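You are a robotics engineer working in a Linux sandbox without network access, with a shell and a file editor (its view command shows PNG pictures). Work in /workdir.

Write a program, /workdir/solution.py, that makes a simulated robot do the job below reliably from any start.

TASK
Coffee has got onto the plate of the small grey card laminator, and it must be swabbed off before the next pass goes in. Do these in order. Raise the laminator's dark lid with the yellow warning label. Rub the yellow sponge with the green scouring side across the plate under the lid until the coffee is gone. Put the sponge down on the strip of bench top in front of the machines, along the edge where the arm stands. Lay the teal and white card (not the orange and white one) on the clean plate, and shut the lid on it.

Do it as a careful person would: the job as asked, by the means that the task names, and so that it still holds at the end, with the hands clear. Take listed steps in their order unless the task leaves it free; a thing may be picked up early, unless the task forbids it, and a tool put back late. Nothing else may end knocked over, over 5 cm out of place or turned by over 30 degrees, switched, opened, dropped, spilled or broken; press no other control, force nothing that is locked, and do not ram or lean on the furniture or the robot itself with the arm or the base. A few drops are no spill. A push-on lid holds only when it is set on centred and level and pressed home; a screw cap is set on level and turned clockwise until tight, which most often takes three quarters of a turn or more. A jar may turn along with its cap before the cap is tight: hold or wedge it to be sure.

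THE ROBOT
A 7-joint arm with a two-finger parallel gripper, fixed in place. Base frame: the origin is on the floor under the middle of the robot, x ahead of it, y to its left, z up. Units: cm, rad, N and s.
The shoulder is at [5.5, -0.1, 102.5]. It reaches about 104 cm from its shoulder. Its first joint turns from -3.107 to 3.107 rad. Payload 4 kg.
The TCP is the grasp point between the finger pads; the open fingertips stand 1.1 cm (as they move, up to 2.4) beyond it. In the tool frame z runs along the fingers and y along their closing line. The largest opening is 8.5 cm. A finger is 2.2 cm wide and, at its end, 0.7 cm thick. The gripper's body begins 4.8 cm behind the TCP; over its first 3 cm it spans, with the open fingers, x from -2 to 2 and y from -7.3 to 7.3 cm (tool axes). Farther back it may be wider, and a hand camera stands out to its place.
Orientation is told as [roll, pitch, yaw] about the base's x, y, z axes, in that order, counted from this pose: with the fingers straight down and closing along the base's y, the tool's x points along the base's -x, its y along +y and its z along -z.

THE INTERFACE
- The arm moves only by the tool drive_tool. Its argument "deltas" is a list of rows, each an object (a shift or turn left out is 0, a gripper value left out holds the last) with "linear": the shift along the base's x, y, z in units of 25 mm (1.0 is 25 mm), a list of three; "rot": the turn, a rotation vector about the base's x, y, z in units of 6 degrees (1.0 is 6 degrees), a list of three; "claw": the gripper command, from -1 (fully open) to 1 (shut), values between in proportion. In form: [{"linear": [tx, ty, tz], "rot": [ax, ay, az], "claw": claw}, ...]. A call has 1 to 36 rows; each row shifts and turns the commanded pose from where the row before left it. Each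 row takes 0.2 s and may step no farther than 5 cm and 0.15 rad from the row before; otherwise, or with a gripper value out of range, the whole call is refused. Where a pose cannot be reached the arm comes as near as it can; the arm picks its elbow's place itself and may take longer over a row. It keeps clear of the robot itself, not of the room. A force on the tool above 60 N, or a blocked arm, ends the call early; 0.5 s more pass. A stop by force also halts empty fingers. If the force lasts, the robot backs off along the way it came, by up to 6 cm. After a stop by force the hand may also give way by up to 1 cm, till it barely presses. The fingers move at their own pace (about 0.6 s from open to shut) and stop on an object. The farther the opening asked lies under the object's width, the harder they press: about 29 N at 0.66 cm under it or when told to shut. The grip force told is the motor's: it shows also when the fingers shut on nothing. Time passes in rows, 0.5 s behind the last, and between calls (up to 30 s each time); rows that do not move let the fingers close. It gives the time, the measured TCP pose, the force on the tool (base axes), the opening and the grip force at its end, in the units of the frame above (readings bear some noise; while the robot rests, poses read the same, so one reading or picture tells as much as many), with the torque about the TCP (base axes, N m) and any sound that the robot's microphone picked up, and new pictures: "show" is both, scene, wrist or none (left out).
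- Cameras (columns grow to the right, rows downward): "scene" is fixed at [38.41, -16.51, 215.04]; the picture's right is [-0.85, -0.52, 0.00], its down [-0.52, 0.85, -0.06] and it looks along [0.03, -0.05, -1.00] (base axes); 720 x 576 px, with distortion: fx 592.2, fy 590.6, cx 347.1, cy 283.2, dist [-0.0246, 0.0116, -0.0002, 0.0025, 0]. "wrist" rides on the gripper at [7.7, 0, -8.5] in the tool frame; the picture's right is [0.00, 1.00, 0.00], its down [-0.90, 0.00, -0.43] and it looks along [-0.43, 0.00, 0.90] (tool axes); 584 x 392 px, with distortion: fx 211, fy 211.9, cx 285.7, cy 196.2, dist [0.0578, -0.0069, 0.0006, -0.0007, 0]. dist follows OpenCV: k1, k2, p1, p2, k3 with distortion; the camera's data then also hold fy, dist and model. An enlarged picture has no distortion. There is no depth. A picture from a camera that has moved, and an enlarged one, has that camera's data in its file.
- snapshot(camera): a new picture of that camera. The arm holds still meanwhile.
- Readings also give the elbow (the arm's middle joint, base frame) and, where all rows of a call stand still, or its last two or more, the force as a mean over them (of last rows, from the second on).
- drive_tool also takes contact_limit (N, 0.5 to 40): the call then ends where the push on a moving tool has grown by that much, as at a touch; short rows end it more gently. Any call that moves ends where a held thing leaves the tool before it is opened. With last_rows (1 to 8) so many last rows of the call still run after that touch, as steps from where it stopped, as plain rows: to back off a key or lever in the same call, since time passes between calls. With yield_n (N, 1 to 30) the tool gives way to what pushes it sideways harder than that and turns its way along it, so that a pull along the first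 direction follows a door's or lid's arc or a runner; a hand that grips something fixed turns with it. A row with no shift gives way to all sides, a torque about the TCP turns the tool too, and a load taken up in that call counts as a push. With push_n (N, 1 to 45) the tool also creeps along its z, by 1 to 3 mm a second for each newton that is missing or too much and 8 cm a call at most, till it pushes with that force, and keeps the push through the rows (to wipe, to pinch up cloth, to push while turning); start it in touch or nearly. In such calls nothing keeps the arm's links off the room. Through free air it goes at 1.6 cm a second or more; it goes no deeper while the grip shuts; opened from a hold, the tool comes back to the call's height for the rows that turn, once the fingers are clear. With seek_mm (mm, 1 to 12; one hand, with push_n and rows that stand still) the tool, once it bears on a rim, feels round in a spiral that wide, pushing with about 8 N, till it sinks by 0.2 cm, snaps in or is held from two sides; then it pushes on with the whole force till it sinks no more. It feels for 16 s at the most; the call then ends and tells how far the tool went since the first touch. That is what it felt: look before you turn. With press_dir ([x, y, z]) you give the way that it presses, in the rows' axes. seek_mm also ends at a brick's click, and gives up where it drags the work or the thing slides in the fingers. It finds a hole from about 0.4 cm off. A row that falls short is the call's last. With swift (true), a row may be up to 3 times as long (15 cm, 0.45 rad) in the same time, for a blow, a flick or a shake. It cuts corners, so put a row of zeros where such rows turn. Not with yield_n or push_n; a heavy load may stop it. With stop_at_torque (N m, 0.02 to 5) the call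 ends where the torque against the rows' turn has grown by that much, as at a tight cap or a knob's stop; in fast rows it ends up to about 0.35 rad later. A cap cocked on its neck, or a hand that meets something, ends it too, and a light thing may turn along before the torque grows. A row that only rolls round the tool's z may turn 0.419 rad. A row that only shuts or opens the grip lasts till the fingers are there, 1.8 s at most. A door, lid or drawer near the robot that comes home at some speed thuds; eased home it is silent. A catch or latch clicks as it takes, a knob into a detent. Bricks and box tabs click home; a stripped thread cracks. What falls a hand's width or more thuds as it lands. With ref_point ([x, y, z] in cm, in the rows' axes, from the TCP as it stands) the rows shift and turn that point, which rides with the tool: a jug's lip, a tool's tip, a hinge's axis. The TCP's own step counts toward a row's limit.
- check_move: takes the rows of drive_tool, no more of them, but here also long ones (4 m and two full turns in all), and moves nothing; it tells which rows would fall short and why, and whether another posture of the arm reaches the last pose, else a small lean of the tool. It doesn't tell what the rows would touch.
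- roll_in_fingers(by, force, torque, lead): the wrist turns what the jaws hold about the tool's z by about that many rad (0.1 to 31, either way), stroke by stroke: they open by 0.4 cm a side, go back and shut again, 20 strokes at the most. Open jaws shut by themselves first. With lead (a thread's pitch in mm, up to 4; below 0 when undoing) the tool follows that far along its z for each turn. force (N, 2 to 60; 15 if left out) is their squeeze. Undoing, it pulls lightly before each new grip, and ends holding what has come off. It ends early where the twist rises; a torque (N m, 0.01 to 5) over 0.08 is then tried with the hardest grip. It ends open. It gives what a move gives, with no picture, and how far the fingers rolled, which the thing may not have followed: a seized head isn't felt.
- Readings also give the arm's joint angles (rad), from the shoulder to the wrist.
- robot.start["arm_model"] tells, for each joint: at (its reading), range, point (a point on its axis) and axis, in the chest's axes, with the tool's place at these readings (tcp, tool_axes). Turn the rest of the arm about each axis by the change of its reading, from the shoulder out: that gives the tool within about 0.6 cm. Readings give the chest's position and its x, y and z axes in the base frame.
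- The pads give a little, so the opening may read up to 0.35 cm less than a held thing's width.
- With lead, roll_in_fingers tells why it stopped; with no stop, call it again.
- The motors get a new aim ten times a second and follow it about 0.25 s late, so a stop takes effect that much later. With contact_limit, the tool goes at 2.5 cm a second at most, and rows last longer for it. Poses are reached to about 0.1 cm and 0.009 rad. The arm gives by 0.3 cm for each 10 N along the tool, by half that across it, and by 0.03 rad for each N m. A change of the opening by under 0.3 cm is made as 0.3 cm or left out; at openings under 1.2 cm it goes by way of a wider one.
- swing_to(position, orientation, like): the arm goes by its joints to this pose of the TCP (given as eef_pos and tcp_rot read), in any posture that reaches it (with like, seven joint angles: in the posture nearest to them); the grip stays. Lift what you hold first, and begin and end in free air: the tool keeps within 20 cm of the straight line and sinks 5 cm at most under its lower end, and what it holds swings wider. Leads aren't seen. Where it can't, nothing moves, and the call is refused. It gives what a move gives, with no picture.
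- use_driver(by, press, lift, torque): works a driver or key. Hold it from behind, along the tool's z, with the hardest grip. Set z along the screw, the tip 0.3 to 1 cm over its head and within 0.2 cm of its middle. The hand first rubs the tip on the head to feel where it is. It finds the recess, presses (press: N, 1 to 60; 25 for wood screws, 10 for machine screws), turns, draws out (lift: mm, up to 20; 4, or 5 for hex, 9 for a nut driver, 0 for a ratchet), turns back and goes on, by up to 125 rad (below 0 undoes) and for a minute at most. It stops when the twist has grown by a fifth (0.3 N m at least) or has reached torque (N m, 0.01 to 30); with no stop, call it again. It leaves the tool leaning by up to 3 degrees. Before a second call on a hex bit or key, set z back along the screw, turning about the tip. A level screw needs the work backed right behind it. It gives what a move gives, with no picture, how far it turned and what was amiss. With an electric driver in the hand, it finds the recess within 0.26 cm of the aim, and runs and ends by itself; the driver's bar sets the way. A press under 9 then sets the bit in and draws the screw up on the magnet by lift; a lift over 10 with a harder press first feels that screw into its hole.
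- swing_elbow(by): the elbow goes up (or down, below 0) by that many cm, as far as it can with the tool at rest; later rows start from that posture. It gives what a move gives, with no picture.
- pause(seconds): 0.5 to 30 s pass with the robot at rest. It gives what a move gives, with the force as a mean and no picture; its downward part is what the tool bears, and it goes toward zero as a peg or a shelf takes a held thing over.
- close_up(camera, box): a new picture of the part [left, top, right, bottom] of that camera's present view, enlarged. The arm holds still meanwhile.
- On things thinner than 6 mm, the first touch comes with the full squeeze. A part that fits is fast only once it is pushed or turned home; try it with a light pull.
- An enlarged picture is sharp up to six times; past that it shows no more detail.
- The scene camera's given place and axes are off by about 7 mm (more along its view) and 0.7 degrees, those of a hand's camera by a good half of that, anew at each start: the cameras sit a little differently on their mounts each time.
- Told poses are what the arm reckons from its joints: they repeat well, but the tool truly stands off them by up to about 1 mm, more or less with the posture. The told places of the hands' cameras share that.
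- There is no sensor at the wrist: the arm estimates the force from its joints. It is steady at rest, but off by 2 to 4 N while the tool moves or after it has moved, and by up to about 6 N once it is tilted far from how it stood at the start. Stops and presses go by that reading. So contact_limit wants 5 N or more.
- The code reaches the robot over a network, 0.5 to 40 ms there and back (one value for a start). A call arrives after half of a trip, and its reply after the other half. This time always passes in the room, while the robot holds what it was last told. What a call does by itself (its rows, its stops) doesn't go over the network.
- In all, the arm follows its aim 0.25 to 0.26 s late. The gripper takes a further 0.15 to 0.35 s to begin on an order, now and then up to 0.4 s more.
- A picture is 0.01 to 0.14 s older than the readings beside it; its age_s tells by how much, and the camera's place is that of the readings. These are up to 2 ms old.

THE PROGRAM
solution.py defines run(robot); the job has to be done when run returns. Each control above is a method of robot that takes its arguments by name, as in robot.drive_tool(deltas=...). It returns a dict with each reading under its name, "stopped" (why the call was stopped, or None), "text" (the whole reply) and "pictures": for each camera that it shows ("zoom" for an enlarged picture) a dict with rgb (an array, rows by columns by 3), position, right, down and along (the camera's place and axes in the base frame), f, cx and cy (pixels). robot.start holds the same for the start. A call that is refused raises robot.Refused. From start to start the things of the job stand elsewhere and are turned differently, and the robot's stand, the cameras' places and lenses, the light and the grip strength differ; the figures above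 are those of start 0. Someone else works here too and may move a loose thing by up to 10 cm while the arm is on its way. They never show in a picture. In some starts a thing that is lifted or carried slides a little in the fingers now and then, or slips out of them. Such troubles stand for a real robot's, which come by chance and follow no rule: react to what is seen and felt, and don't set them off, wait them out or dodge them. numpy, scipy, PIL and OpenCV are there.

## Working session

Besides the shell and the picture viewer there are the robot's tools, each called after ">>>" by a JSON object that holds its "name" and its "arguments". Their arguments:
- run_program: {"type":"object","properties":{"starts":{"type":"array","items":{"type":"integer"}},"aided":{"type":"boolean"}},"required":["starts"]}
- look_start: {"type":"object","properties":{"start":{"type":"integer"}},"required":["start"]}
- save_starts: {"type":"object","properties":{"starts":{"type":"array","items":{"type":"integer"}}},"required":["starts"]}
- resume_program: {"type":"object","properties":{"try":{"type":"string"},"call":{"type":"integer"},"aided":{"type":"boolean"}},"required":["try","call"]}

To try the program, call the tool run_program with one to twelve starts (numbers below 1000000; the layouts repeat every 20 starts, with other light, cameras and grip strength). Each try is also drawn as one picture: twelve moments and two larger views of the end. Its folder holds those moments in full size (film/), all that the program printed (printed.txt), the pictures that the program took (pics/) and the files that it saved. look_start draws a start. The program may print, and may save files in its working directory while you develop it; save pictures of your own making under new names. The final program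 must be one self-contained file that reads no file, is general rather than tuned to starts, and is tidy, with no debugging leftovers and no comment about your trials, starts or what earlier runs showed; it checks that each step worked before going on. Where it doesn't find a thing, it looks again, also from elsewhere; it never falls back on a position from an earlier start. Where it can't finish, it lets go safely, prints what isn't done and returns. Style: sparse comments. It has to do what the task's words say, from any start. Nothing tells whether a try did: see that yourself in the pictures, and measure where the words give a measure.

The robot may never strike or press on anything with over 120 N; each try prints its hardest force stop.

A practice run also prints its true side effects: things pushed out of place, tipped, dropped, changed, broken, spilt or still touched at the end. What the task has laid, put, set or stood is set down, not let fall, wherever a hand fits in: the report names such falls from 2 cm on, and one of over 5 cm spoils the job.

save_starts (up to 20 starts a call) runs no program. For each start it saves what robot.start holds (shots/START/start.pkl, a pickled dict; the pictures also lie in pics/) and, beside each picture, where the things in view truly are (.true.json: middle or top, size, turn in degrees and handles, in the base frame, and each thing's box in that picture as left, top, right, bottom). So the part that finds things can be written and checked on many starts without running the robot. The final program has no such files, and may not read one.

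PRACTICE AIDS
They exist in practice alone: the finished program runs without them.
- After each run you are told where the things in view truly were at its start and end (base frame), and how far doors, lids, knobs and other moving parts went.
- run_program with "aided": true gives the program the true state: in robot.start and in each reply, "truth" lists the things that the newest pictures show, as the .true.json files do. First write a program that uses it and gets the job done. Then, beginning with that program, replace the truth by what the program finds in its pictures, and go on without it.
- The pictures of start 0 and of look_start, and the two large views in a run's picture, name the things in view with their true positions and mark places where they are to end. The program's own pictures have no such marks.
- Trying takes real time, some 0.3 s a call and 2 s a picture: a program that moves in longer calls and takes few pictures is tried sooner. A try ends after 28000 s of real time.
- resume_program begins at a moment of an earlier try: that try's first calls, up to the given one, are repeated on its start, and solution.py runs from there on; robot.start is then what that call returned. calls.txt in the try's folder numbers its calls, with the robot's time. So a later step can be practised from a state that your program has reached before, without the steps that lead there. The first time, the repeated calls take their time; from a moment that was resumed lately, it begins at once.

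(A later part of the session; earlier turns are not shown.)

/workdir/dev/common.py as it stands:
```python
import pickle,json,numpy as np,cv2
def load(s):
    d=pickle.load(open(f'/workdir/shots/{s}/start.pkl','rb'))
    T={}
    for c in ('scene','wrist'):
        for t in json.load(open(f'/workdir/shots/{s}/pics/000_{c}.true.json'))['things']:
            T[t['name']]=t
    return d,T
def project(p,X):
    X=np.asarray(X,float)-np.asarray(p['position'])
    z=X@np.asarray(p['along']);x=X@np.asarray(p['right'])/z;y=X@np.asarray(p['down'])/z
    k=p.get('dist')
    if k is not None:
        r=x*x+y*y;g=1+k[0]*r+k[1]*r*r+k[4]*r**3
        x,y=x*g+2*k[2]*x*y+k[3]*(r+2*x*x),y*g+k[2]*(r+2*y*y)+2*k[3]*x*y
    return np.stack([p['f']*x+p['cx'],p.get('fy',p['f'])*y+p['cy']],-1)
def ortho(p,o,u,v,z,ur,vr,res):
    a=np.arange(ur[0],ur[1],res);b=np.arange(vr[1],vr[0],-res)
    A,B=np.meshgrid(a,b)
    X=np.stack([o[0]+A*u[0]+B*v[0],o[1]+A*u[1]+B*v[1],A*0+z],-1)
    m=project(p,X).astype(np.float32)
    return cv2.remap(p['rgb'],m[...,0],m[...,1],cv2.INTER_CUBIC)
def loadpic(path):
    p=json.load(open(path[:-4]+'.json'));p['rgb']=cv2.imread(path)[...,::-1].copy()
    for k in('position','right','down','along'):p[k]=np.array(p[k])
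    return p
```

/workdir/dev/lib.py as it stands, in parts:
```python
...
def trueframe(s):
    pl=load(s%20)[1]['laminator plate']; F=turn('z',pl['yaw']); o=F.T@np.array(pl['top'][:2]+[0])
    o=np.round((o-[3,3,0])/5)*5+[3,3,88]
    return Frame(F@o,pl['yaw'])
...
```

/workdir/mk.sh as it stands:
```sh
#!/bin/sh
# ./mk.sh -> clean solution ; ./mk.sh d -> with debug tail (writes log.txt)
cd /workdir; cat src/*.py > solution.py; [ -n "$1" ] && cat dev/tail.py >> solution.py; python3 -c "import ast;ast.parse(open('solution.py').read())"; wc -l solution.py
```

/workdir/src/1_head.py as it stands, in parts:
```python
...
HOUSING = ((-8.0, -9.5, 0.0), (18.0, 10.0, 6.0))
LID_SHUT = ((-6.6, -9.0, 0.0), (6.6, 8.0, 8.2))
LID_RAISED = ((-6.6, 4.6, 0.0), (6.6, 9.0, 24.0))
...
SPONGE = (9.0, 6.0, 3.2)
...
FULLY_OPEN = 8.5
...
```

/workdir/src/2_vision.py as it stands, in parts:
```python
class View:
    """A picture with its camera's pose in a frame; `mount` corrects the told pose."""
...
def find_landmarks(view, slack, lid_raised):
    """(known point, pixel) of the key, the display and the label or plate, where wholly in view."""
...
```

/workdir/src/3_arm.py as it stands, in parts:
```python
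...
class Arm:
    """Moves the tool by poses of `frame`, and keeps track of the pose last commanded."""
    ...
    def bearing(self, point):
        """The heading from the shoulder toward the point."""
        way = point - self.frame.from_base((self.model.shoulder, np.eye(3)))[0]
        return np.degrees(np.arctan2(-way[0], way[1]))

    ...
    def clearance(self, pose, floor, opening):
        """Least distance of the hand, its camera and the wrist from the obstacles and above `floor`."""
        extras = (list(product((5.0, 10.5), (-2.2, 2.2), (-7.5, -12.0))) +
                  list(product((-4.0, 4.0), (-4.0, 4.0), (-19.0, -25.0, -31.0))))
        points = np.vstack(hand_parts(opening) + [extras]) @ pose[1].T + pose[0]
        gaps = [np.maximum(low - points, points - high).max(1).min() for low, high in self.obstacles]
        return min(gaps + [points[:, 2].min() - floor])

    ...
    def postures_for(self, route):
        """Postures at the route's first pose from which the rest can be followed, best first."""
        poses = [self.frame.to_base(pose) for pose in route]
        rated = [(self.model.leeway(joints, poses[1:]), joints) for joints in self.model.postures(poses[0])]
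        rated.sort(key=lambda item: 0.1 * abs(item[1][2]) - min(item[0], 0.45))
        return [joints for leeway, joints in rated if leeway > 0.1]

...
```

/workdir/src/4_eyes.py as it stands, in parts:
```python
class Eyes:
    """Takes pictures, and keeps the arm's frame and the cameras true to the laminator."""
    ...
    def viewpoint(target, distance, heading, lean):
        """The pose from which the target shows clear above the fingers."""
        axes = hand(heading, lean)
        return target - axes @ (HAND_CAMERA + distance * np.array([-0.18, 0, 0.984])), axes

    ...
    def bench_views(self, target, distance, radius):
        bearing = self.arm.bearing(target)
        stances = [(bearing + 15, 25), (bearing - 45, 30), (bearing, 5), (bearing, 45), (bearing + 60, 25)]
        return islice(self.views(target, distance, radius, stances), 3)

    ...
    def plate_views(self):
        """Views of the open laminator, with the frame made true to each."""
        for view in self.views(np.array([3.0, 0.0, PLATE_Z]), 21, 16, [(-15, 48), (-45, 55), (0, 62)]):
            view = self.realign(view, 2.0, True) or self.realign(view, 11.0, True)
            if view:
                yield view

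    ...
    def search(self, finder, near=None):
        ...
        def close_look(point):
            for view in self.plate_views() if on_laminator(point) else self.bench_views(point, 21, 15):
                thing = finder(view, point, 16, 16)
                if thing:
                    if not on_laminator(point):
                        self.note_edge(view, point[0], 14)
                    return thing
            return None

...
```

```bash
cd /workdir && cat src/5_job.py dev/tail.py dev/lib.py
```

```text
class Lid:
    """Turns the lid by its tab. The hand turns with it and takes a new hold between strokes."""

    STROKE, LOWEST_HAND = 24.0, 15.0

    def __init__(self, arm, eyes):
        self.arm, self.eyes, self.angle = arm, eyes, 0.0

    @staticmethod
    def hold(angle, elevation):
        tab = HINGE + turn("x", -angle) @ (0, -TAB_RADIUS, -TAB_DROP)
        return backed((tab, hand(0, 90 - elevation)), fingertip(TAB_WIDTH) - 1.0)

    def felt_angle(self):
        _, y, z = backed(self.arm.pose, 1.0 - fingertip(TAB_WIDTH))[0] - HINGE
        return np.degrees(np.arctan2(z, -y) + np.arctan2(TAB_DROP, TAB_RADIUS))

    def strokes(self, goal):
        stops = np.linspace(self.angle, goal, int(abs(goal - self.angle) / self.STROKE) + 2)
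        return [[self.hold(angle, self.LOWEST_HAND + angle - min(start, end)) for angle in np.linspace(start, end, 13)]
                for start, end in zip(stops, stops[1:])]

    def has_tab(self):
        return abs(self.arm.opening - TAB_WIDTH) < 0.3 and self.arm.reply["grip_force"] > 4

    def turn_to(self, goal):
        """One attempt; `angle` tells afterwards how far the lid got."""
        arm, strokes = self.arm, self.strokes(goal)
        ready = backed(strokes[0][0], 4)
        route = [shifted(ready, (0, -2, 3)), ready] + [pose for stroke in strokes for pose in stroke[::6]]
        arm.grip(FULLY_OPEN)
        if not arm.begin(route):
            raise Unfinished("the lid is out of reach")
        arm.move(ready)
        if self.angle == 0 and not self.eyes.realign(self.eyes.look(KEY / 2, 14), 1.5, False):
            arm.move(route[0])
            self.eyes.survey()
            return
        for number, stroke in enumerate(strokes):
            if not arm.move(stroke[0], step=0.5, limit=None if number else 10):
                break
            arm.grip(TAB_WIDTH - 0.4)
            if not self.has_tab():
                break
            whole = arm.move(*stroke[1:]) and self.has_tab()
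            self.angle = self.felt_angle()
            arm.grip(FULLY_OPEN)
            if not whole:
                break
        arm.grip(FULLY_OPEN)
        arm.move(backed(arm.pose, 4), shifted(backed(arm.pose, 7), (0, -2, 2)))
        arm.obstacles = [HOUSING, LID_RAISED if self.angle > 45 else LID_SHUT]

    def lift(self):
        for _ in range(4):
            self.turn_to(LID_OPEN)
            if self.angle > LID_OPEN - 4 and any(self.eyes.plate_views()):
                return
        raise Unfinished("the lid would not come up")

    def looks_shut(self):
        for view in self.eyes.views(np.array([4.0, 0.0, 7.0]), 20, 13, [(0, 65), (-30, 55)]):
            view = self.eyes.realign(view, 1.5, False)
            if view and any(point is LABEL for point, _ in find_landmarks(view, 1.0, False)):
                return True
        return False

    def shut(self):
        for _ in range(4):
            self.turn_to(-0.7)
            if self.angle < 1.5 and self.looks_shut():
                return
            if self.angle > 80:
                any(self.eyes.plate_views())
        raise Unfinished("the lid would not shut")


class Sponge:
    """Takes the sponge across its width with a leaning hand, which then reaches the plate."""

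    LEAN, SQUEEZE = 43.0, 4.4

    def __init__(self, arm, eyes):
        self.arm, self.eyes = arm, eyes
        self.lean, self.last_seen, self.card = self.LEAN, None, None

    def hold(self, foot, heading):
        """The pose that holds the sponge with the middle of its underside at `foot`."""
        axes = hand(heading, self.lean)
        lowest = axes @ (-HALF_FINGER, 0, fingertip(self.SQUEEZE))
        return foot + (0.9 - lowest[2]) * UP - 0.7 * axes[:, 2] * (1, 1, 0), axes

    def held(self):
        return self.SQUEEZE - 0.2 < self.arm.opening < SPONGE[1] and self.arm.reply["grip_force"] > 2

    def find(self):
        sponge = self.eyes.search(find_sponge, self.last_seen)
        if not sponge:
            raise Unfinished("the sponge is not to be seen")
        self.last_seen = sponge.centre
        return sponge

    def reach_for(self, sponge):
        """Go above the sponge and give the pose to grip it: steeper, if no leaning hand gets there."""
        foot, bearing = sponge.centre - SPONGE[2] * UP, self.arm.bearing(sponge.centre)
        along = fold(sponge.yaw + 90, bearing)
        for self.lean, heading in product((self.LEAN, 20.0, 0.0), (along, along - np.sign(along - bearing) * 180)):
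            grasp = self.hold(foot, heading)
            route = [shifted(grasp, 7 * UP), grasp]
            if self.lean == self.LEAN:
                route += self.way_to_plate(grasp) + [self.hold(np.array([3.0, 0.0, PLATE_Z]), 0)]
            if self.arm.clearance(grasp, 0.0, FULLY_OPEN) > 0.2 and self.arm.begin(route):
                return grasp
        raise Unfinished("the sponge is out of reach")

    def way_to_plate(self, start):
        before = self.hold(np.array([0.0, -13.0, PLATE_Z + 2.5]), 0)
        return [shifted(start, max(before[0][2] - start[0][2], 2.0) * UP), before]

    def take(self):
        arm = self.arm
        for _ in range(6):
            arm.grip(FULLY_OPEN)
            sponge = self.find()
            grasp = self.reach_for(sponge)
            view = self.eyes.look(sponge.centre, 60)
            self.card = find_card(view, sponge.centre, 40, 20) or self.card
            again = find_sponge(view, sponge.centre, 16, 16)
            if again:
                self.last_seen = again.centre
            if not same_place(again, sponge, 0.6):
                continue
            if arm.move(shifted(grasp, 3.5 * UP)) and arm.move(grasp, step=0.5, limit=8):
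                arm.grip(self.SQUEEZE)
                if self.held():
                    return
            self.let_go()
        raise Unfinished("the sponge could not be gripped")

    def let_go(self):
        self.last_seen = self.arm.pose[0] * (1, 1, 0)
        self.arm.grip(FULLY_OPEN)
        self.arm.move(shifted(self.arm.pose, 6 * UP), step=1.5)

    def lower(self, rest):
        """Come down until the sponge bears, at about the pose `rest`; the height that it bears at."""
        self.arm.move(shifted(rest, -0.55 * UP), step=0.2, limit=6)
        return self.arm.pose[0][2] - rest[0][2]

    def rub(self, press):
        """From before the plate: rub to and fro across it, and come back."""
        arm, before = self.arm, self.way_to_plate(self.arm.pose)[-1]
        rest = self.hold(np.array([0.0, -0.5, PLATE_Z]), 0)
        if arm.move(shifted(rest, (0, -2, 2))) and arm.move(shifted(rest, 1.2 * UP), step=0.5, limit=8):
            level = self.lower(rest) - press
            strokes = [shifted(rest, (x, y, level)) for y in (0, -1, 0) for x in (-3, 3)]
            arm.move(shifted(rest, level * UP), *strokes, shifted(rest, (0, -1, level)), step=0.6)
        if self.held():
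            arm.move(shifted(rest, (0, -1.5, 2.5)), before, step=1.5)

    def swab(self):
        rubs = 0
        for _ in range(9):
            if not self.held():
                self.take()
                if self.lean != self.LEAN:
                    self.set_down()
                    continue
                self.arm.move(*self.way_to_plate(self.arm.pose), step=2.0)
            if self.held():
                self.eyes.realign(self.eyes.look(KEY / 2, 16), 11.0, True)
                self.rub(0.1 + 0.05 * rubs)
            if not self.held():
                self.let_go()
                continue
            rubs += 1
            view = self.eyes.look(KEY / 2, 14)
            if coffee_area(self.eyes.realign(view, 2.0, True) or view) < 0.03:
                return
        raise Unfinished("coffee is left on the plate")

    def free_places(self):
        """(foot, heading) on the front strip, best first: bare bench, out of the card's way."""
        edge, view = self.eyes.edge, self.eyes.overhead()
        patch = Patch(view, edge.origin + (-20, 8, 0), 50, 20, 0.25)
        room = room_map(patch, edge, ~patch.bare_bench())
        card = find_card(view, edge.origin + (-10, 8, 0), 40, 15) or self.card
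        launch = edge.point(0, 4)
        lane = np.linspace(card.centre if card else launch, launch, 12)
        outline = np.array(list(product((-3.5, 0, 3.5), (-4.5, 0, 4.5), (0,))))
        rated = []
        for x, heading in product(np.arange(-56, 14, 1.5), (0, -30, -60, -90, 30)):
            foot, heading = edge.point(x, STRIP_DEPTH / 2 - 1), heading + edge.yaw
            points = foot + outline @ turn("z", heading).T
            from_lane = np.linalg.norm(points[:, None] - lane, axis=-1).min()
            rating = 3 * min(room(points).min(), 2.5) + min(from_lane, 12) - 0.03 * abs(x) - 0.003 * abs(heading)
            rated.append((rating, foot, heading))
        return [place[1:] for place in sorted(rated, key=lambda place: -place[0])]

    def set_down(self):
        arm = self.arm
        for foot, heading in self.free_places():
            rest, height = self.hold(foot, heading), PLATE_Z + 2.5
            above = shifted(rest, height * UP)
            route = [shifted(arm.pose, (above[0][2] - arm.pose[0][2]) * UP), above, shifted(rest, 1.5 * UP)]
            if arm.can_follow(route + [rest]):
                if arm.move(*route, step=2.0):
                    self.lower(rest)
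                self.let_go()
                return
        raise Unfinished("no place for the sponge is within reach")

    def put_away(self):
        for _ in range(4):
            if not self.held():
                self.take()
            self.set_down()
            sponge = self.find()
            if abs(self.eyes.edge.inset(sponge.centre) - STRIP_DEPTH / 2 + 1) < 2:
                return
        raise Unfinished("the sponge does not lie on the front strip")


class Card:
    """Slides a corner of the card over the bench's edge, pinches its faces and lays it down."""

    AT_EDGE = 90 - CARD_DIAGONAL

    def __init__(self, arm, eyes):
        self.arm, self.eyes, self.last_seen = arm, eyes, None

    def slide(self, card, stops, heading, lean, opening, offset=np.zeros(3)):
        """Press two fingertips on the card and take it through (centre, turn) stops; False if out of reach."""
        arm = self.arm

        def touching(centre, spin):
            axes = hand(heading + spin, lean)
            contact = (-HALF_FINGER if lean else 0, 0, fingertip(opening))
            return np.append(centre[:2], card.centre[2]) + turn("z", spin) @ offset - axes @ contact, axes

        start, way = touching(card.centre, 0), [touching(*stop) for stop in stops]
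        if not arm.begin([shifted(start, 6 * UP), start, *way, shifted(way[-1], 6 * UP)]):
            return False
        arm.grip(opening)
        arm.move(shifted(start, 2.5 * UP))
        patch = Patch(self.eyes.look(card.centre, 9), card.centre, 9, 9, 0.08)
        if same_place(patch.match(card_field(patch), CARD, [card.yaw]), card, 0.5):
            arm.move(shifted(start, 0.7 * UP))
            arm.move(shifted(start, -0.6 * UP), step=0.1, limit=7)
            level = arm.pose[0][2] - start[0][2]
            if level < 0.6:
                press = (min(level, 0.15) - 0.25) * UP
                arm.move(shifted(start, press))
                arm.move(*[shifted(pose, press) for pose in way], step=0.6, angle=0.06)
                self.last_seen = stops[-1][0]
            arm.move(shifted(arm.pose, UP), step=0.3)
        arm.move(shifted(arm.pose, 5 * UP))
        arm.grip(FULLY_OPEN)
        return True

    def free_way(self, card):
        """Two stops that take the card, clear of other things, to where the hand can pinch it."""
        edge = self.eyes.edge
        middle = (card.centre + edge.point(0, 6)) / 2
        view = next(self.eyes.bench_views(middle, 28, 60), None) or self.eyes.overhead()
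        patch = Patch(view, middle, 36, 20, 0.25)
        room = room_map(patch, edge, patch.seen & ~patch.bare_bench() & ~patch.covered_by(card, 0.7))
        rated = []
        for x in np.arange(-14.0, 9.0, 2.0):
            if not self.arm.postures_for([self.pinch(edge.point(x, 0), edge.yaw)[0]]):
                continue
            goal = edge.point(x, 5)
            for bend in product((0, -5, 5), (0, 5, 10, -4), (0,)):
                via = (card.centre + goal) / 2 + bend
                points = np.vstack([np.linspace(card.centre, via, 10), np.linspace(via, goal, 10),
                                    np.linspace(goal, edge.point(x, 0), 10)])
                if edge.inset(via) > 1.5:
                    crowding = np.sum(np.maximum(CARD_RADIUS + 1.5 - room(points), 0) ** 2)
                    length = np.linalg.norm(np.diff(points, axis=0), axis=1).sum()
                    rated.append((crowding + 0.2 * length + 0.3 * abs(x + 1), via, goal))
        if not rated:
            raise Unfinished("the bench's edge is out of reach")
        return min(rated, key=lambda way: way[0])[1:]

    def line_up(self, card):
        """Bring the card near the edge with its diagonal square to it."""
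        via, goal = self.free_way(card)
        spin, bearing = fold(self.eyes.edge.yaw + self.AT_EDGE - card.yaw), self.arm.bearing(card.centre)
        if self.eyes.edge.inset(card.centre) > 0.5 + 3 * abs(np.sin(np.radians(card.yaw - self.eyes.edge.yaw))):
            if self.slide(card, [(via, 0.3 * spin), (goal, spin)], fold(card.yaw, bearing - spin / 2), 0, 5.5):
                return
        for heading, lean in ((self.eyes.edge.yaw, 0), (bearing, 20), (bearing, 40)):
            if self.slide(card, [(via, 0), (goal, 0)], heading, lean, 2.0, self.eyes.edge.axes[:, 1] * 0.7):
                return
        raise Unfinished("the card is out of reach")

    def pinch(self, centre, heading):
        """The level pose on the overhanging corner, and how far the far corner lies beyond the TCP."""
        edge, axes = self.eyes.edge, hand(heading, 90, on_side=True)
        askew = np.radians(heading - edge.yaw)
        behind = (edge.inset(centre) + EDGING + 0.35 + HALF_FINGER * abs(np.sin(askew))) / np.cos(askew) + fingertip(0)
        return backed((centre, axes), behind), behind + CARD_RADIUS

    def held(self):
        return 0.02 < self.arm.opening < 0.4 and self.arm.reply["grip_force"] > 4

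    def carry(self, card):
        """Take the card from the edge, set its far corner on the plate and draw the finger from under it."""
        arm = self.arm
        heading = fold(card.yaw - self.AT_EDGE)
        grasp, length = self.pinch(card.centre, heading)

        def holding(corner, toward, slope):
            return backed((np.asarray(corner, float), hand(toward, 90 - slope, on_side=True)), length)

        lifted = backed(grasp, -length)[0] + 0.8 * UP
        corner, slope = np.array([CARD[0] / 2, CARD[1] / 2, PLATE_Z]), 30
        way = [holding(lifted, heading, 0), holding(lifted, heading, 15), holding(lifted, heading, 30),
               holding((lifted[0] / 2, -13, PLATE_Z + 1.5), 0, 42), holding((1, 0, PLATE_Z + 1.5), -8, 45),
               holding(corner + (0, -2, 1.5), -self.AT_EDGE, 45), holding(corner + UP, -self.AT_EDGE, slope)]
        down = holding(corner + 0.15 * UP, -self.AT_EDGE, slope)
        near_corner = corner * (-1, -1, 1)
        under = near_corner + 0.9 * UP - down[1] @ (0, 0.7, fingertip(1.4)), down[1]
        free = shifted(under, -2.0 * down[1][:, 2] * (1, 1, 0))
        ready = backed(grasp, 4.5)
        if not arm.begin([shifted(ready, 10 * UP), ready, grasp, *way, down, under, free]):
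            return False
        arm.grip(2.2)
        arm.move(ready)
        arm.move(grasp, step=0.4, limit=9)
        arm.grip(0)
        if not self.held():
            arm.grip(2.2)
            arm.move(ready, shifted(ready, 10 * UP), step=1.0)
        else:
            if arm.move(way[0], step=0.3) and arm.move(*way[1:], step=1.5, angle=0.08):
                arm.move(down, step=0.2, limit=7)
                arm.grip(1.4)
                arm.move(under, free, step=0.3, limit=10)
            self.last_seen = backed(arm.pose, -7)[0] * (1, 1, 0)
            arm.move(shifted(arm.pose, (0, -3, 6)))
        arm.grip(FULLY_OPEN)
        return True

    def centre_on_plate(self, card):
        spin = fold(-card.yaw)
        for heading, opening in ((card.yaw, 5.0), (-25 - spin / 2, 2.5)):
            if -80 < heading < 25 and any(self.slide(card, [(PLATE_Z * UP, spin)], heading, lean, opening)
                                          for lean in (45, 55)):
                return
        raise Unfinished("the card lies askew on the laminator")

    def lay(self):
        lined_up = False
        for _ in range(20):
            card = self.eyes.search(find_card, self.last_seen)
            if not card:
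                raise Unfinished("the teal card is not to be seen")
            lined_up = lined_up and np.linalg.norm((card.centre - self.last_seen)[:2]) < 2.5
            self.last_seen, edge = card.centre, self.eyes.edge
            if on_laminator(card.centre):
                reach = abs(card.centre[:2]) + abs(turn("z", card.yaw)[:2, :2]) @ CARD / 2
                if all(reach < np.array(PLATE) / 2 - (0.35, 0.7)):
                    return
                self.centre_on_plate(card)
            elif not lined_up or abs(fold(card.yaw - edge.yaw - self.AT_EDGE)) > 9:
                self.line_up(card)
                lined_up = True
            elif edge.inset(card.centre) > 0.75:
                inward = edge.axes[:, 1]
                goal = card.centre + (0.15 - edge.inset(card.centre)) * inward
                lined_up = self.slide(card, [(goal, 0)], edge.yaw, 0, 2.5, 1.0 * inward)
            else:
                lined_up = self.carry(card)
        raise Unfinished("the card could not be laid on the plate")


def withdraw(arm, eyes):
    """Set down whatever is held, let go and lift the hand clear."""
    if arm.reply["grip_force"] > 2:
        if eyes.edge_in_base is not None and eyes.edge.inset(arm.pose[0]) > 0:
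            arm.move(shifted(arm.pose, (2 - arm.pose[0][2]) * UP), step=0.3, limit=6)
        arm.grip(min(arm.opening + 2.5, FULLY_OPEN))
        arm.move(backed(arm.pose, 6), step=1.0)
    if arm.obstacles:
        arm.swing(arm.raised(arm.joints))


def run(robot):
    arm = Arm(robot)
    eyes = Eyes(robot, arm)
    lid, sponge, card = Lid(arm, eyes), Sponge(arm, eyes), Card(arm, eyes)
    steps = [("find the laminator", eyes.survey), ("raise the lid", lid.lift),
             ("swab the plate", sponge.swab), ("put the sponge down", sponge.put_away),
             ("lay the card on the plate", card.lay), ("shut the lid", lid.shut)]
    for number, (_, step) in enumerate(steps):
        try:
            step()
        except (Unfinished, robot.Refused) as reason:
            print(f"Stopped, as {reason}. Not done: {', '.join(name for name, _ in steps[number:])}.")
            break
    else:
        print("The job is done.")
    withdraw(arm, eyes)


# ---- debug tail
np.set_printoptions(suppress=True, precision=2, linewidth=200)
_run = run
def run(robot):
    import sys, traceback
    log = open("log.txt", "w")
    S = {}
    def P(*a): print(*a, file=log, flush=True)
    def tru(name):
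        for t in S['arm'].reply.get('truth') or []:
            if t['name'] == name: return t
    def tpos(name):
        t = tru(name)
        if not t: return ''
        f = S['arm'].frame
        return f"{f.from_base((np.array(t.get('centre') or t['top']), np.eye(3)))[0]} {fold(t['yaw'] - f.yaw) if 'yaw' in t else 0:.1f} t{t.get('tilt', t.get('top_z', ''))}"
    def wrap(cls, name, fmt):
        old = getattr(cls, name)
        def new(self, *a, **k):
            r = old(self, *a, **k)
            if isinstance(self, Arm): S['arm'] = self
            P(fmt(self, a, k, r, sys._getframe(1).f_code.co_name)); return r
        setattr(cls, name, new)
    def st(a, who):
        l = a.reply
        x = tpos('archive pass') if who in ('slide', 'carry') else tpos('sponge') if who in ('take', 'rub', 'lower', 'swab', 'set_down', 'let_go') else (tru('card laminator hot lid') or {}).get('now', '') if who == 'turn_to' else ''
        return f"t{l['time']:.0f} {a.pose[0]} e{a.pose[0] - a.frame.from_base(a.aim)[0]} F{np.round(a.frame.axes.T @ l['contact_force'], 1)} w{l['width']}/{l['grip_force']} | {x} {(l['stopped'] or '')[:90]} {l.get('sound', '')}"
    wrap(Arm, 'move', lambda s, a, k, r, w: f"{w}.move {'' if r else 'STOP '}" + st(s, w))
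    wrap(Arm, 'grip', lambda s, a, k, r, w: f"{w}.grip{a[0]:.1f} " + st(s, w))
    wrap(Arm, 'swing', lambda s, a, k, r, w: f" swing {r} {s.pose[0]} q{s.joints} dq{abs(s.joints - a[0]).max():.2f} {s.reply['stopped'] or ''}")
    wrap(Eyes, 'survey', lambda s, a, k, r, w: f"SURVEY {s.arm.frame.origin} {s.arm.frame.yaw:.2f} mount {s.mount * [1, 1, 1, 57, 57, 57]} scene {s.scene_error} | {tpos('laminator plate')}")
    wrap(Eyes, 'realign', lambda s, a, k, r, w: f" realign {bool(r)} {s.arm.frame.origin} {s.arm.frame.yaw:.2f} | {tpos('laminator plate')}")
    wrap(Eyes, 'note_edge', lambda s, a, k, r, w: f" edge {r} " + (f"{s.edge.origin} {s.edge.yaw:.2f}" if r else ''))
    wrap(Eyes, 'search', lambda s, a, k, r, w: f"SEARCH {a[0].__name__} " + (f"{r.centre} {r.yaw:.1f} s{r.score:.2f}" if r else 'None') + ' | ' + tpos('sponge' if 'sponge' in a[0].__name__ else 'archive pass'))
    g = globals()
    def gw(name, fmt):
        old = g[name]
        def new(*a, **k):
            r = old(*a, **k); P(fmt(a, r)); return r
        new.__name__ = name; g[name] = new
    gw('coffee_area', lambda a, r: f"COFFEE {r:.3f}")
    gw('same_place', lambda a, r: f" same {r} " + (f"{a[0].centre - a[1].centre} {fold(a[0].yaw - a[1].yaw):.1f} s{a[0].score:.2f}" if a[0] else 'None'))
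    try: _run(robot)
    except Exception: P(traceback.format_exc()); print(traceback.format_exc()[-600:])
import glob,json,numpy as np,cv2
np.set_printoptions(suppress=True,precision=2,linewidth=170)
exec(''.join(open(f).read() for f in sorted(glob.glob('/workdir/src/*.py'))))
from common import load,loadpic
def trueframe(s):
    pl=load(s%20)[1]['laminator plate']; F=turn('z',pl['yaw']); o=F.T@np.array(pl['top'][:2]+[0])
    o=np.round((o-[3,3,0])/5)*5+[3,3,88]
    return Frame(F@o,pl['yaw'])
def save(ims,cols,name='a'):
    H=max(i.shape[0] for i in ims);W=max(i.shape[1] for i in ims)
    ims=[np.pad(np.clip(i,0,255).astype(np.uint8),((0,H-i.shape[0]),(0,W-i.shape[1]),(0,0))) for i in ims]
    ims+=[ims[0]*0]*(-len(ims)%cols)
    cv2.imwrite(f'/workdir/pics/{name}.png',np.vstack([np.hstack(ims[i:i+cols]) for i in range(0,len(ims),cols)])[...,::-1])
```

```bash
cd /workdir/dev && cat common.py && cat > t2.py <<'E'
from lib import *
import pickle
st=pickle.load(open('/workdir/shots/0/start.pkl','rb'))
class R: start=st
arm=Arm(R); arm.frame=trueframe(0); arm.obstacles=[HOUSING,LID_SHUT]
print(np.linalg.norm(arm.model.axes,axis=1), arm.model.limits, np.linalg.det(arm.model.tool))
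middle=np.array([5.,0,7])
for distance, heading, lean in ((30, -25, 50), (19, -70, 48), (19, -30, 45), (18, 5, 54), (19, 0, 72)):
  for l in (lean,lean+12):
    pose=Eyes.viewpoint(middle,distance,heading,l)
    print(distance,heading,l,pose[0],arm.clearance(pose,SPONGE[2],FULLY_OPEN),arm.postures_for([pose]))
pic=loadpic('/workdir/runs/008_start0/pics/004_zoom.png')
v=View(pic,arm.frame,opening=8.5)
print(find_landmarks(v,5,False))
E
python3 t2.py
```

```text
import pickle,json,numpy as np,cv2
def load(s):
    d=pickle.load(open(f'/workdir/shots/{s}/start.pkl','rb'))
    T={}
    for c in ('scene','wrist'):
        for t in json.load(open(f'/workdir/shots/{s}/pics/000_{c}.true.json'))['things']:
            T[t['name']]=t
    return d,T
def project(p,X):
    X=np.asarray(X,float)-np.asarray(p['position'])
    z=X@np.asarray(p['along']);x=X@np.asarray(p['right'])/z;y=X@np.asarray(p['down'])/z
    k=p.get('dist')
    if k is not None:
        r=x*x+y*y;g=1+k[0]*r+k[1]*r*r+k[4]*r**3
        x,y=x*g+2*k[2]*x*y+k[3]*(r+2*x*x),y*g+k[2]*(r+2*y*y)+2*k[3]*x*y
    return np.stack([p['f']*x+p['cx'],p.get('fy',p['f'])*y+p['cy']],-1)
def ortho(p,o,u,v,z,ur,vr,res):
    a=np.arange(ur[0],ur[1],res);b=np.arange(vr[1],vr[0],-res)
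    A,B=np.meshgrid(a,b)
    X=np.stack([o[0]+A*u[0]+B*v[0],o[1]+A*u[1]+B*v[1],A*0+z],-1)
    m=project(p,X).astype(np.float32)
    return cv2.remap(p['rgb'],m[...,0],m[...,1],cv2.INTER_CUBIC)
def loadpic(path):
    p=json.load(open(path[:-4]+'.json'));p['rgb']=cv2.imread(path)[...,::-1].copy()
    for k in('position','right','down','along'):p[k]=np.array(p[k])
    return p
[1. 1. 1. 1. 1. 1. 1.] [[-3.05  3.05]
 [-2.2   2.2 ]
 [-3.05  3.05]
 [ 0.03  2.53]
 [-3.05  3.05]
 [-2.04  2.04]
 [-3.05  3.05]] 1.0000012200000472
30 -25 50 [ -2.43 -15.93  18.75] 9.040982899642533 [array([-1.54,  0.23,  0.  ,  1.91, -1.01,  0.29,  1.2 ]), array([-1.87,  0.26, -0.4 ,  1.89, -0.68,  0.21,  0.91]), array([-1.22,  0.23,  0.4 ,  1.92, -1.18,  0.38,  1.34]), array([-2.17,  0.33, -0.8 ,  1.89,  0.13,  0.17,  0.16]), array([-0.91,  0.28,  0.8 ,  1.93, -1.31,  0.5 ,  1.43])]
30 -25 62 [ -3.3  -17.8   14.84] 6.304153974283597 [array([-1.6 ,  0.3 ,  0.  ,  2.21, -2.44,  0.53,  2.69]), array([-1.28,  0.3 ,  0.4 ,  2.23, -2.31,  0.62,  2.52]), array([-0.97,  0.36,  0.8 ,  2.23, -2.21,  0.74,  2.36]), array([-1.92,  0.33, -0.4 ,  2.2 , -2.62,  0.45,  2.93])]
19 -70 48 [-4.81 -3.57 10.64] 0.9311863292680798 [array([-0.99,  0.68,  0.  ,  1.43,  1.03,  0.83, -1.67]), array([-1.22,  0.72, -0.4 ,  1.42,  1.28,  1.01, -1.77]), array([-0.76,  0.69,  0.4 ,  1.44,  0.72,  0.68, -1.48]), array([-1.41,  0.82, -0.8 ,  1.41,  1.51,  1.23, -1.82]), array([-0.55,  0.78,  0.8 ,  1.45,  0.25,  0.57, -1.15])]
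19 -70 60 [-5.31 -3.75  8.39] -1.2791650112281587 [array([-0.92,  0.74,  0.  ,  1.59,  1.46,  0.88, -2.16]), array([-1.16,  0.79, -0.4 ,  1.57,  1.63,  1.11, -2.16]), array([-0.68,  0.76,  0.4 ,  1.6 ,  1.24,  0.66, -2.08]), array([-1.37,  0.91, -0.8 ,  1.57,  1.82,  1.37, -2.12]), array([-0.46,  0.86,  0.8 ,  1.61,  0.86,  0.44, -1.84])]
19 -30 45 [-0.12 -8.86 11.18] 1.4729366927588394 [array([-1.42,  0.48,  0.  ,  1.74, -0.49,  0.16,  0.56]), array([-1.69,  0.51, -0.4 ,  1.73,  0.68,  0.18, -0.51]), array([-1.14,  0.49,  0.4 ,  1.75, -1.11,  0.29,  1.1 ]), array([-1.93,  0.62, -0.8 ,  1.72,  1.26,  0.37, -0.97]), array([-0.89,  0.57,  0.8 ,  1.76, -1.38,  0.49,  1.26])]
19 -30 57 [-0.44 -9.42  8.96] -0.7230978214704411 [array([-1.14,  0.54,  0.4 ,  1.99, -2.51,  0.45,  2.49]), array([-1.97,  0.68, -0.8 ,  1.96,  2.52,  0.45, -2.18]), array([-0.88,  0.63,  0.8 ,  2.  , -2.3 ,  0.61,  2.15]), array([-1.43,  0.52,  0.  ,  1.98, -2.85,  0.36,  2.93])]
18 5 54 [  5.88 -10.04   8.81] 0.8874958529465928 [array([-1.79,  0.74,  0.  ,  1.47, -1.23,  0.87,  1.92]), array([-2.02,  0.78, -0.4 ,  1.46, -0.94,  0.68,  1.78]), array([-1.56,  0.76,  0.4 ,  1.48, -1.45,  1.07,  1.98]), array([-2.22,  0.9 , -0.8 ,  1.45, -0.45,  0.52,  1.45]), array([-1.35,  0.85,  0.8 ,  1.49, -1.65,  1.31,  1.98])]
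18 5 66 [  5.89 -10.19   6.67] -0.24646695695980192 [array([-1.85,  0.84,  0.  ,  1.58, -1.58,  0.99,  2.32]), array([-2.09,  0.88, -0.4 ,  1.57, -1.37,  0.74,  2.3 ]), array([-1.61,  0.86,  0.4 ,  1.59, -1.75,  1.23,  2.3 ]), array([-2.29,  1.01, -0.8 ,  1.56, -1.02,  0.48,  2.12]), array([-1.4 ,  0.96,  0.8 ,  1.6 , -1.93,  1.49,  2.22])]
19 0 72 [  5.   -11.02   6.08] 0.694449996688622 [array([-1.85,  0.85,  0.  ,  1.74, -1.83,  1.04,  2.57]), array([-1.6 ,  0.88,  0.4 ,  1.75, -1.95,  1.29,  2.48]), array([-2.11,  0.9 , -0.4 ,  1.72, -1.72,  0.78,  2.64]), array([-1.37,  0.99,  0.8 ,  1.76, -2.1 ,  1.56,  2.35]), array([-2.33,  1.04, -0.8 ,  1.72, -1.56,  0.48,  2.68])]
19 0 84 [  5.   -10.59   3.81] -2.386001228591254 [array([-1.61,  1.06,  0.4 ,  1.74, -2.15,  1.56,  2.65]), array([-1.87,  1.03,  0.  ,  1.73, -1.99,  1.3 ,  2.79]), array([-1.38,  1.19,  0.8 ,  1.75, -2.37,  1.82,  2.43]), array([-2.13,  1.09, -0.4 ,  1.72, -1.85,  1.01,  2.91])]
[(array([12.28, -3.  ,  5.7 ]), array([383.62, 222.4 ])), (array([12.28,  5.05,  5.45]), array([338.13, 157.87])), (array([0.  , 0.  , 7.92]), array([227.74, 232.86]))]
```

View /workdir/runs/008_start0/pics/004_zoom.png

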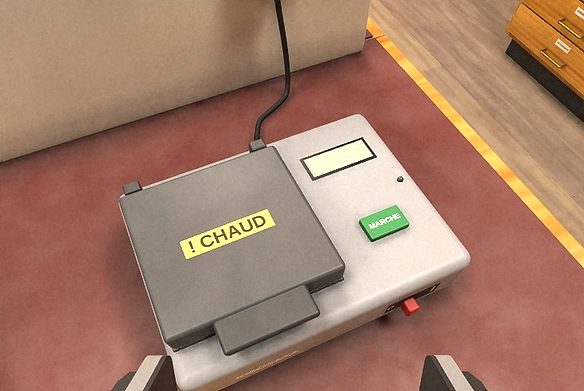

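```bash
cd /workdir/dev && cat > t2.py <<'E'
from lib import *
import pickle
for s in (0,8,11,14):
  st=pickle.load(open(f'/workdir/shots/{s}/start.pkl','rb'))
  class R: start=st
  arm=Arm(R); arm.frame=trueframe(s); arm.obstacles=[HOUSING,LID_SHUT]
  def t(middle,L):
    out=[]
    for distance, heading, l in L:
      pose=Eyes.viewpoint(np.array(middle,float),distance,heading,l)
      out.append(f"{arm.clearance(pose,SPONGE[2],FULLY_OPEN):.1f}/{len(arm.postures_for([pose]))}")
    print(s,middle,out)
  t([5,0,7],((30, -25, 50), (23, -70, 46), (22, -30, 42), (22, 5, 52), (24, 0, 68)))
  t([4,0,7],((24,0,65),(24,-30,55)))
  arm.obstacles=[HOUSING,LID_RAISED]
  t([3,0,5.5],((23,-15,48),(24,-45,50),(24,0,60),(24,-15,48)))
  for p in ([-20,-25,0],[5,-20,0],[0,-30,0],[-10,-18,3.2]):
    b=arm.bearing(np.array(p))
    t(p,[(23,)+x for x in [(b + 15, 25), (b - 45, 30), (b, 5), (b, 45), (b + 60, 25)]])
E
python3 t2.py
```

```text
0 [5, 0, 7] ['9.0/5', '4.5/5', '4.6/5', '3.7/5', '4.4/5']
0 [4, 0, 7] ['4.7/5', '3.2/5']
0 [3, 0, 5.5] ['4.8/5', '5.1/5', '4.6/5', '5.6/5']
0 [-20, -25, 0] ['6.7/5', '5.8/5', '9.4/5', '2.8/0', '6.7/5']
0 [5, -20, 0] ['6.7/5', '5.7/5', '9.4/5', '2.8/4', '6.7/5']
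0 [0, -30, 0] ['6.7/5', '5.8/5', '9.4/5', '2.8/0', '6.7/5']
0 [-10, -18, 3.2] ['9.9/5', '9.0/5', '10.0/5', '6.0/0', '9.9/5']
8 [5, 0, 7] ['9.0/5', '4.5/5', '4.6/5', '3.7/5', '4.4/5']
8 [4, 0, 7] ['4.7/5', '3.2/4']
8 [3, 0, 5.5] ['4.8/5', '5.1/5', '4.6/5', '5.6/5']
8 [-20, -25, 0] ['6.7/5', '5.8/5', '9.4/5', '2.8/0', '6.7/5']
8 [5, -20, 0] ['6.7/5', '4.7/5', '9.0/5', '2.8/4', '6.7/5']
8 [0, -30, 0] ['6.7/5', '5.8/5', '9.4/5', '2.8/0', '6.7/5']
8 [-10, -18, 3.2] ['9.9/5', '9.0/5', '10.0/5', '6.0/2', '9.9/5']
11 [5, 0, 7] ['9.0/5', '4.5/5', '4.6/5', '3.7/5', '4.4/5']
11 [4, 0, 7] ['4.7/5', '3.2/5']
11 [3, 0, 5.5] ['4.8/5', '5.1/5', '4.6/5', '5.6/5']
11 [-20, -25, 0] ['6.7/5', '5.8/5', '9.4/5', '2.8/0', '6.7/5']
11 [5, -20, 0] ['6.7/5', '5.6/5', '9.4/5', '2.8/4', '6.7/5']
11 [0, -30, 0] ['6.7/5', '5.8/5', '9.4/5', '2.8/2', '6.7/5']
11 [-10, -18, 3.2] ['9.9/5', '9.0/5', '10.0/5', '6.0/4', '9.9/5']
14 [5, 0, 7] ['9.0/5', '4.5/5', '4.6/5', '3.7/5', '4.4/5']
14 [4, 0, 7] ['4.7/5', '3.2/4']
14 [3, 0, 5.5] ['4.8/5', '5.1/4', '4.6/5', '5.6/5']
14 [-20, -25, 0] ['6.7/5', '5.8/5', '9.4/5', '2.8/0', '6.7/5']
14 [5, -20, 0] ['6.7/5', '4.7/5', '9.1/5', '2.8/0', '6.7/5']
14 [0, -30, 0] ['6.7/5', '5.8/5', '9.4/5', '2.8/0', '6.7/5']
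14 [-10, -18, 3.2] ['9.9/5', '9.0/5', '10.0/5', '6.0/0', '9.9/5']
```

```bash
cd /workdir && python3 - <<'E'
import re
p='src/4_eyes.py';s=open(p).read()
s=s.replace("((30, -25, 50), (19, -70, 48), (19, -30, 45), (18, 5, 54), (19, 0, 72))","((30, -25, 50), (23, -70, 46), (22, -30, 42), (22, 5, 52), (24, 0, 68))")
s=s.replace("PLATE_Z]), 21, 16, [(-15, 48), (-45, 55), (0, 62)]","PLATE_Z]), 23, 16, [(-15, 48), (-45, 50), (0, 60)]")
s=s.replace("self.bench_views(point, 21, 15)","self.bench_views(point, 22, 15)")
open(p,'w').write(s)
p='src/5_job.py';s=open(p).read()
s=s.replace("7.0]), 20, 13, [(0, 65)","7.0]), 24, 13, [(0, 65)")
open(p,'w').write(s)
E
./mk.sh d
```

```text
1179 solution.py
```

>>> {"name": "run_program", "arguments": {"starts": [0], "aided": true}}

```text
start 0: the program ran to its end; ended at 311 s after 183 calls; force stops 0; side effects: none; picture: runs/009_start0/film.png
truly, at the start (base frame, cm): card laminator hot lid middle [24.8, -71.5, 94.9], turned to -0.0 degrees (shut 0.0, open 95.0); sponge middle [16.3, -43.6, 89.6]; binding bench front top [72.5, 12.4, 88.0], turned -135.0 degrees; archive pass middle [5.5, -49.3, 88.0], turned 176.0 degrees; laminator plate top [24.8, -71.4, 93.5], turned -135.0 degrees
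truly, at the end (base frame, cm): card laminator hot lid middle [29.0, -75.7, 102.8], turned to 90.6 degrees (shut 0.0, open 95.0); sponge middle [19.8, -40.0, 89.6]; binding bench front top [72.5, 12.4, 88.0], turned -135.0 degrees; archive pass middle [5.5, -49.3, 88.0], turned 176.0 degrees; laminator plate top [24.7, -71.4, 93.5], turned -135.0 degrees; staple cartridge middle [32.9, -25.8, 88.9], turned -133.0 degrees; card laminator power switch middle [9.9, -72.7, 91.0], slid to 0.0 (shut 0.0, open 1.2); card laminator middle [21.6, -75.3, 91.8], turned -135.0 degrees
truly, parts that move: card laminator hot lid turns from 0 (shut) to 95 (open) degrees: -0 at the start, -0 to 90.6 on the way, 90.6 at the end; card laminator power switch slides from 0 (shut) to 12 (open) mm: 0 at the start, 0 to 0 on the way, 0 at the end; card laminator start key slides from 0 (shut) to 2 (open) mm: -0 at the start, -0 to -0 on the way, -0 at the end; cover drawer slides from 0 (shut) to 343 (open) mm: 0 at the start, 0 to 0 on the way, 0 at the end; electric stapler magazine cover turns from 0 (shut) to 95 (open) degrees: -0 at the start, -0 to -0 on the way, -0 at the end; pencil drawer slides from 0 (shut) to 343 (open) mm: 0 at the start, 0 to 0 on the way, 0 at the end; electric stapler staple key slides from 0 (shut) to 2 (open) mm: -0 at the start, -0 to -0 on the way, -0 at the end; cancelling perforator lever turns from 0 (shut) to 52 (open) degrees: -0 at the start, -0 to -0 on the way, -0 at the end
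Stopped, as coffee is left on the plate. Not done: swab the plate, put the sponge down, lay the card on the plate, shut the lid.
```

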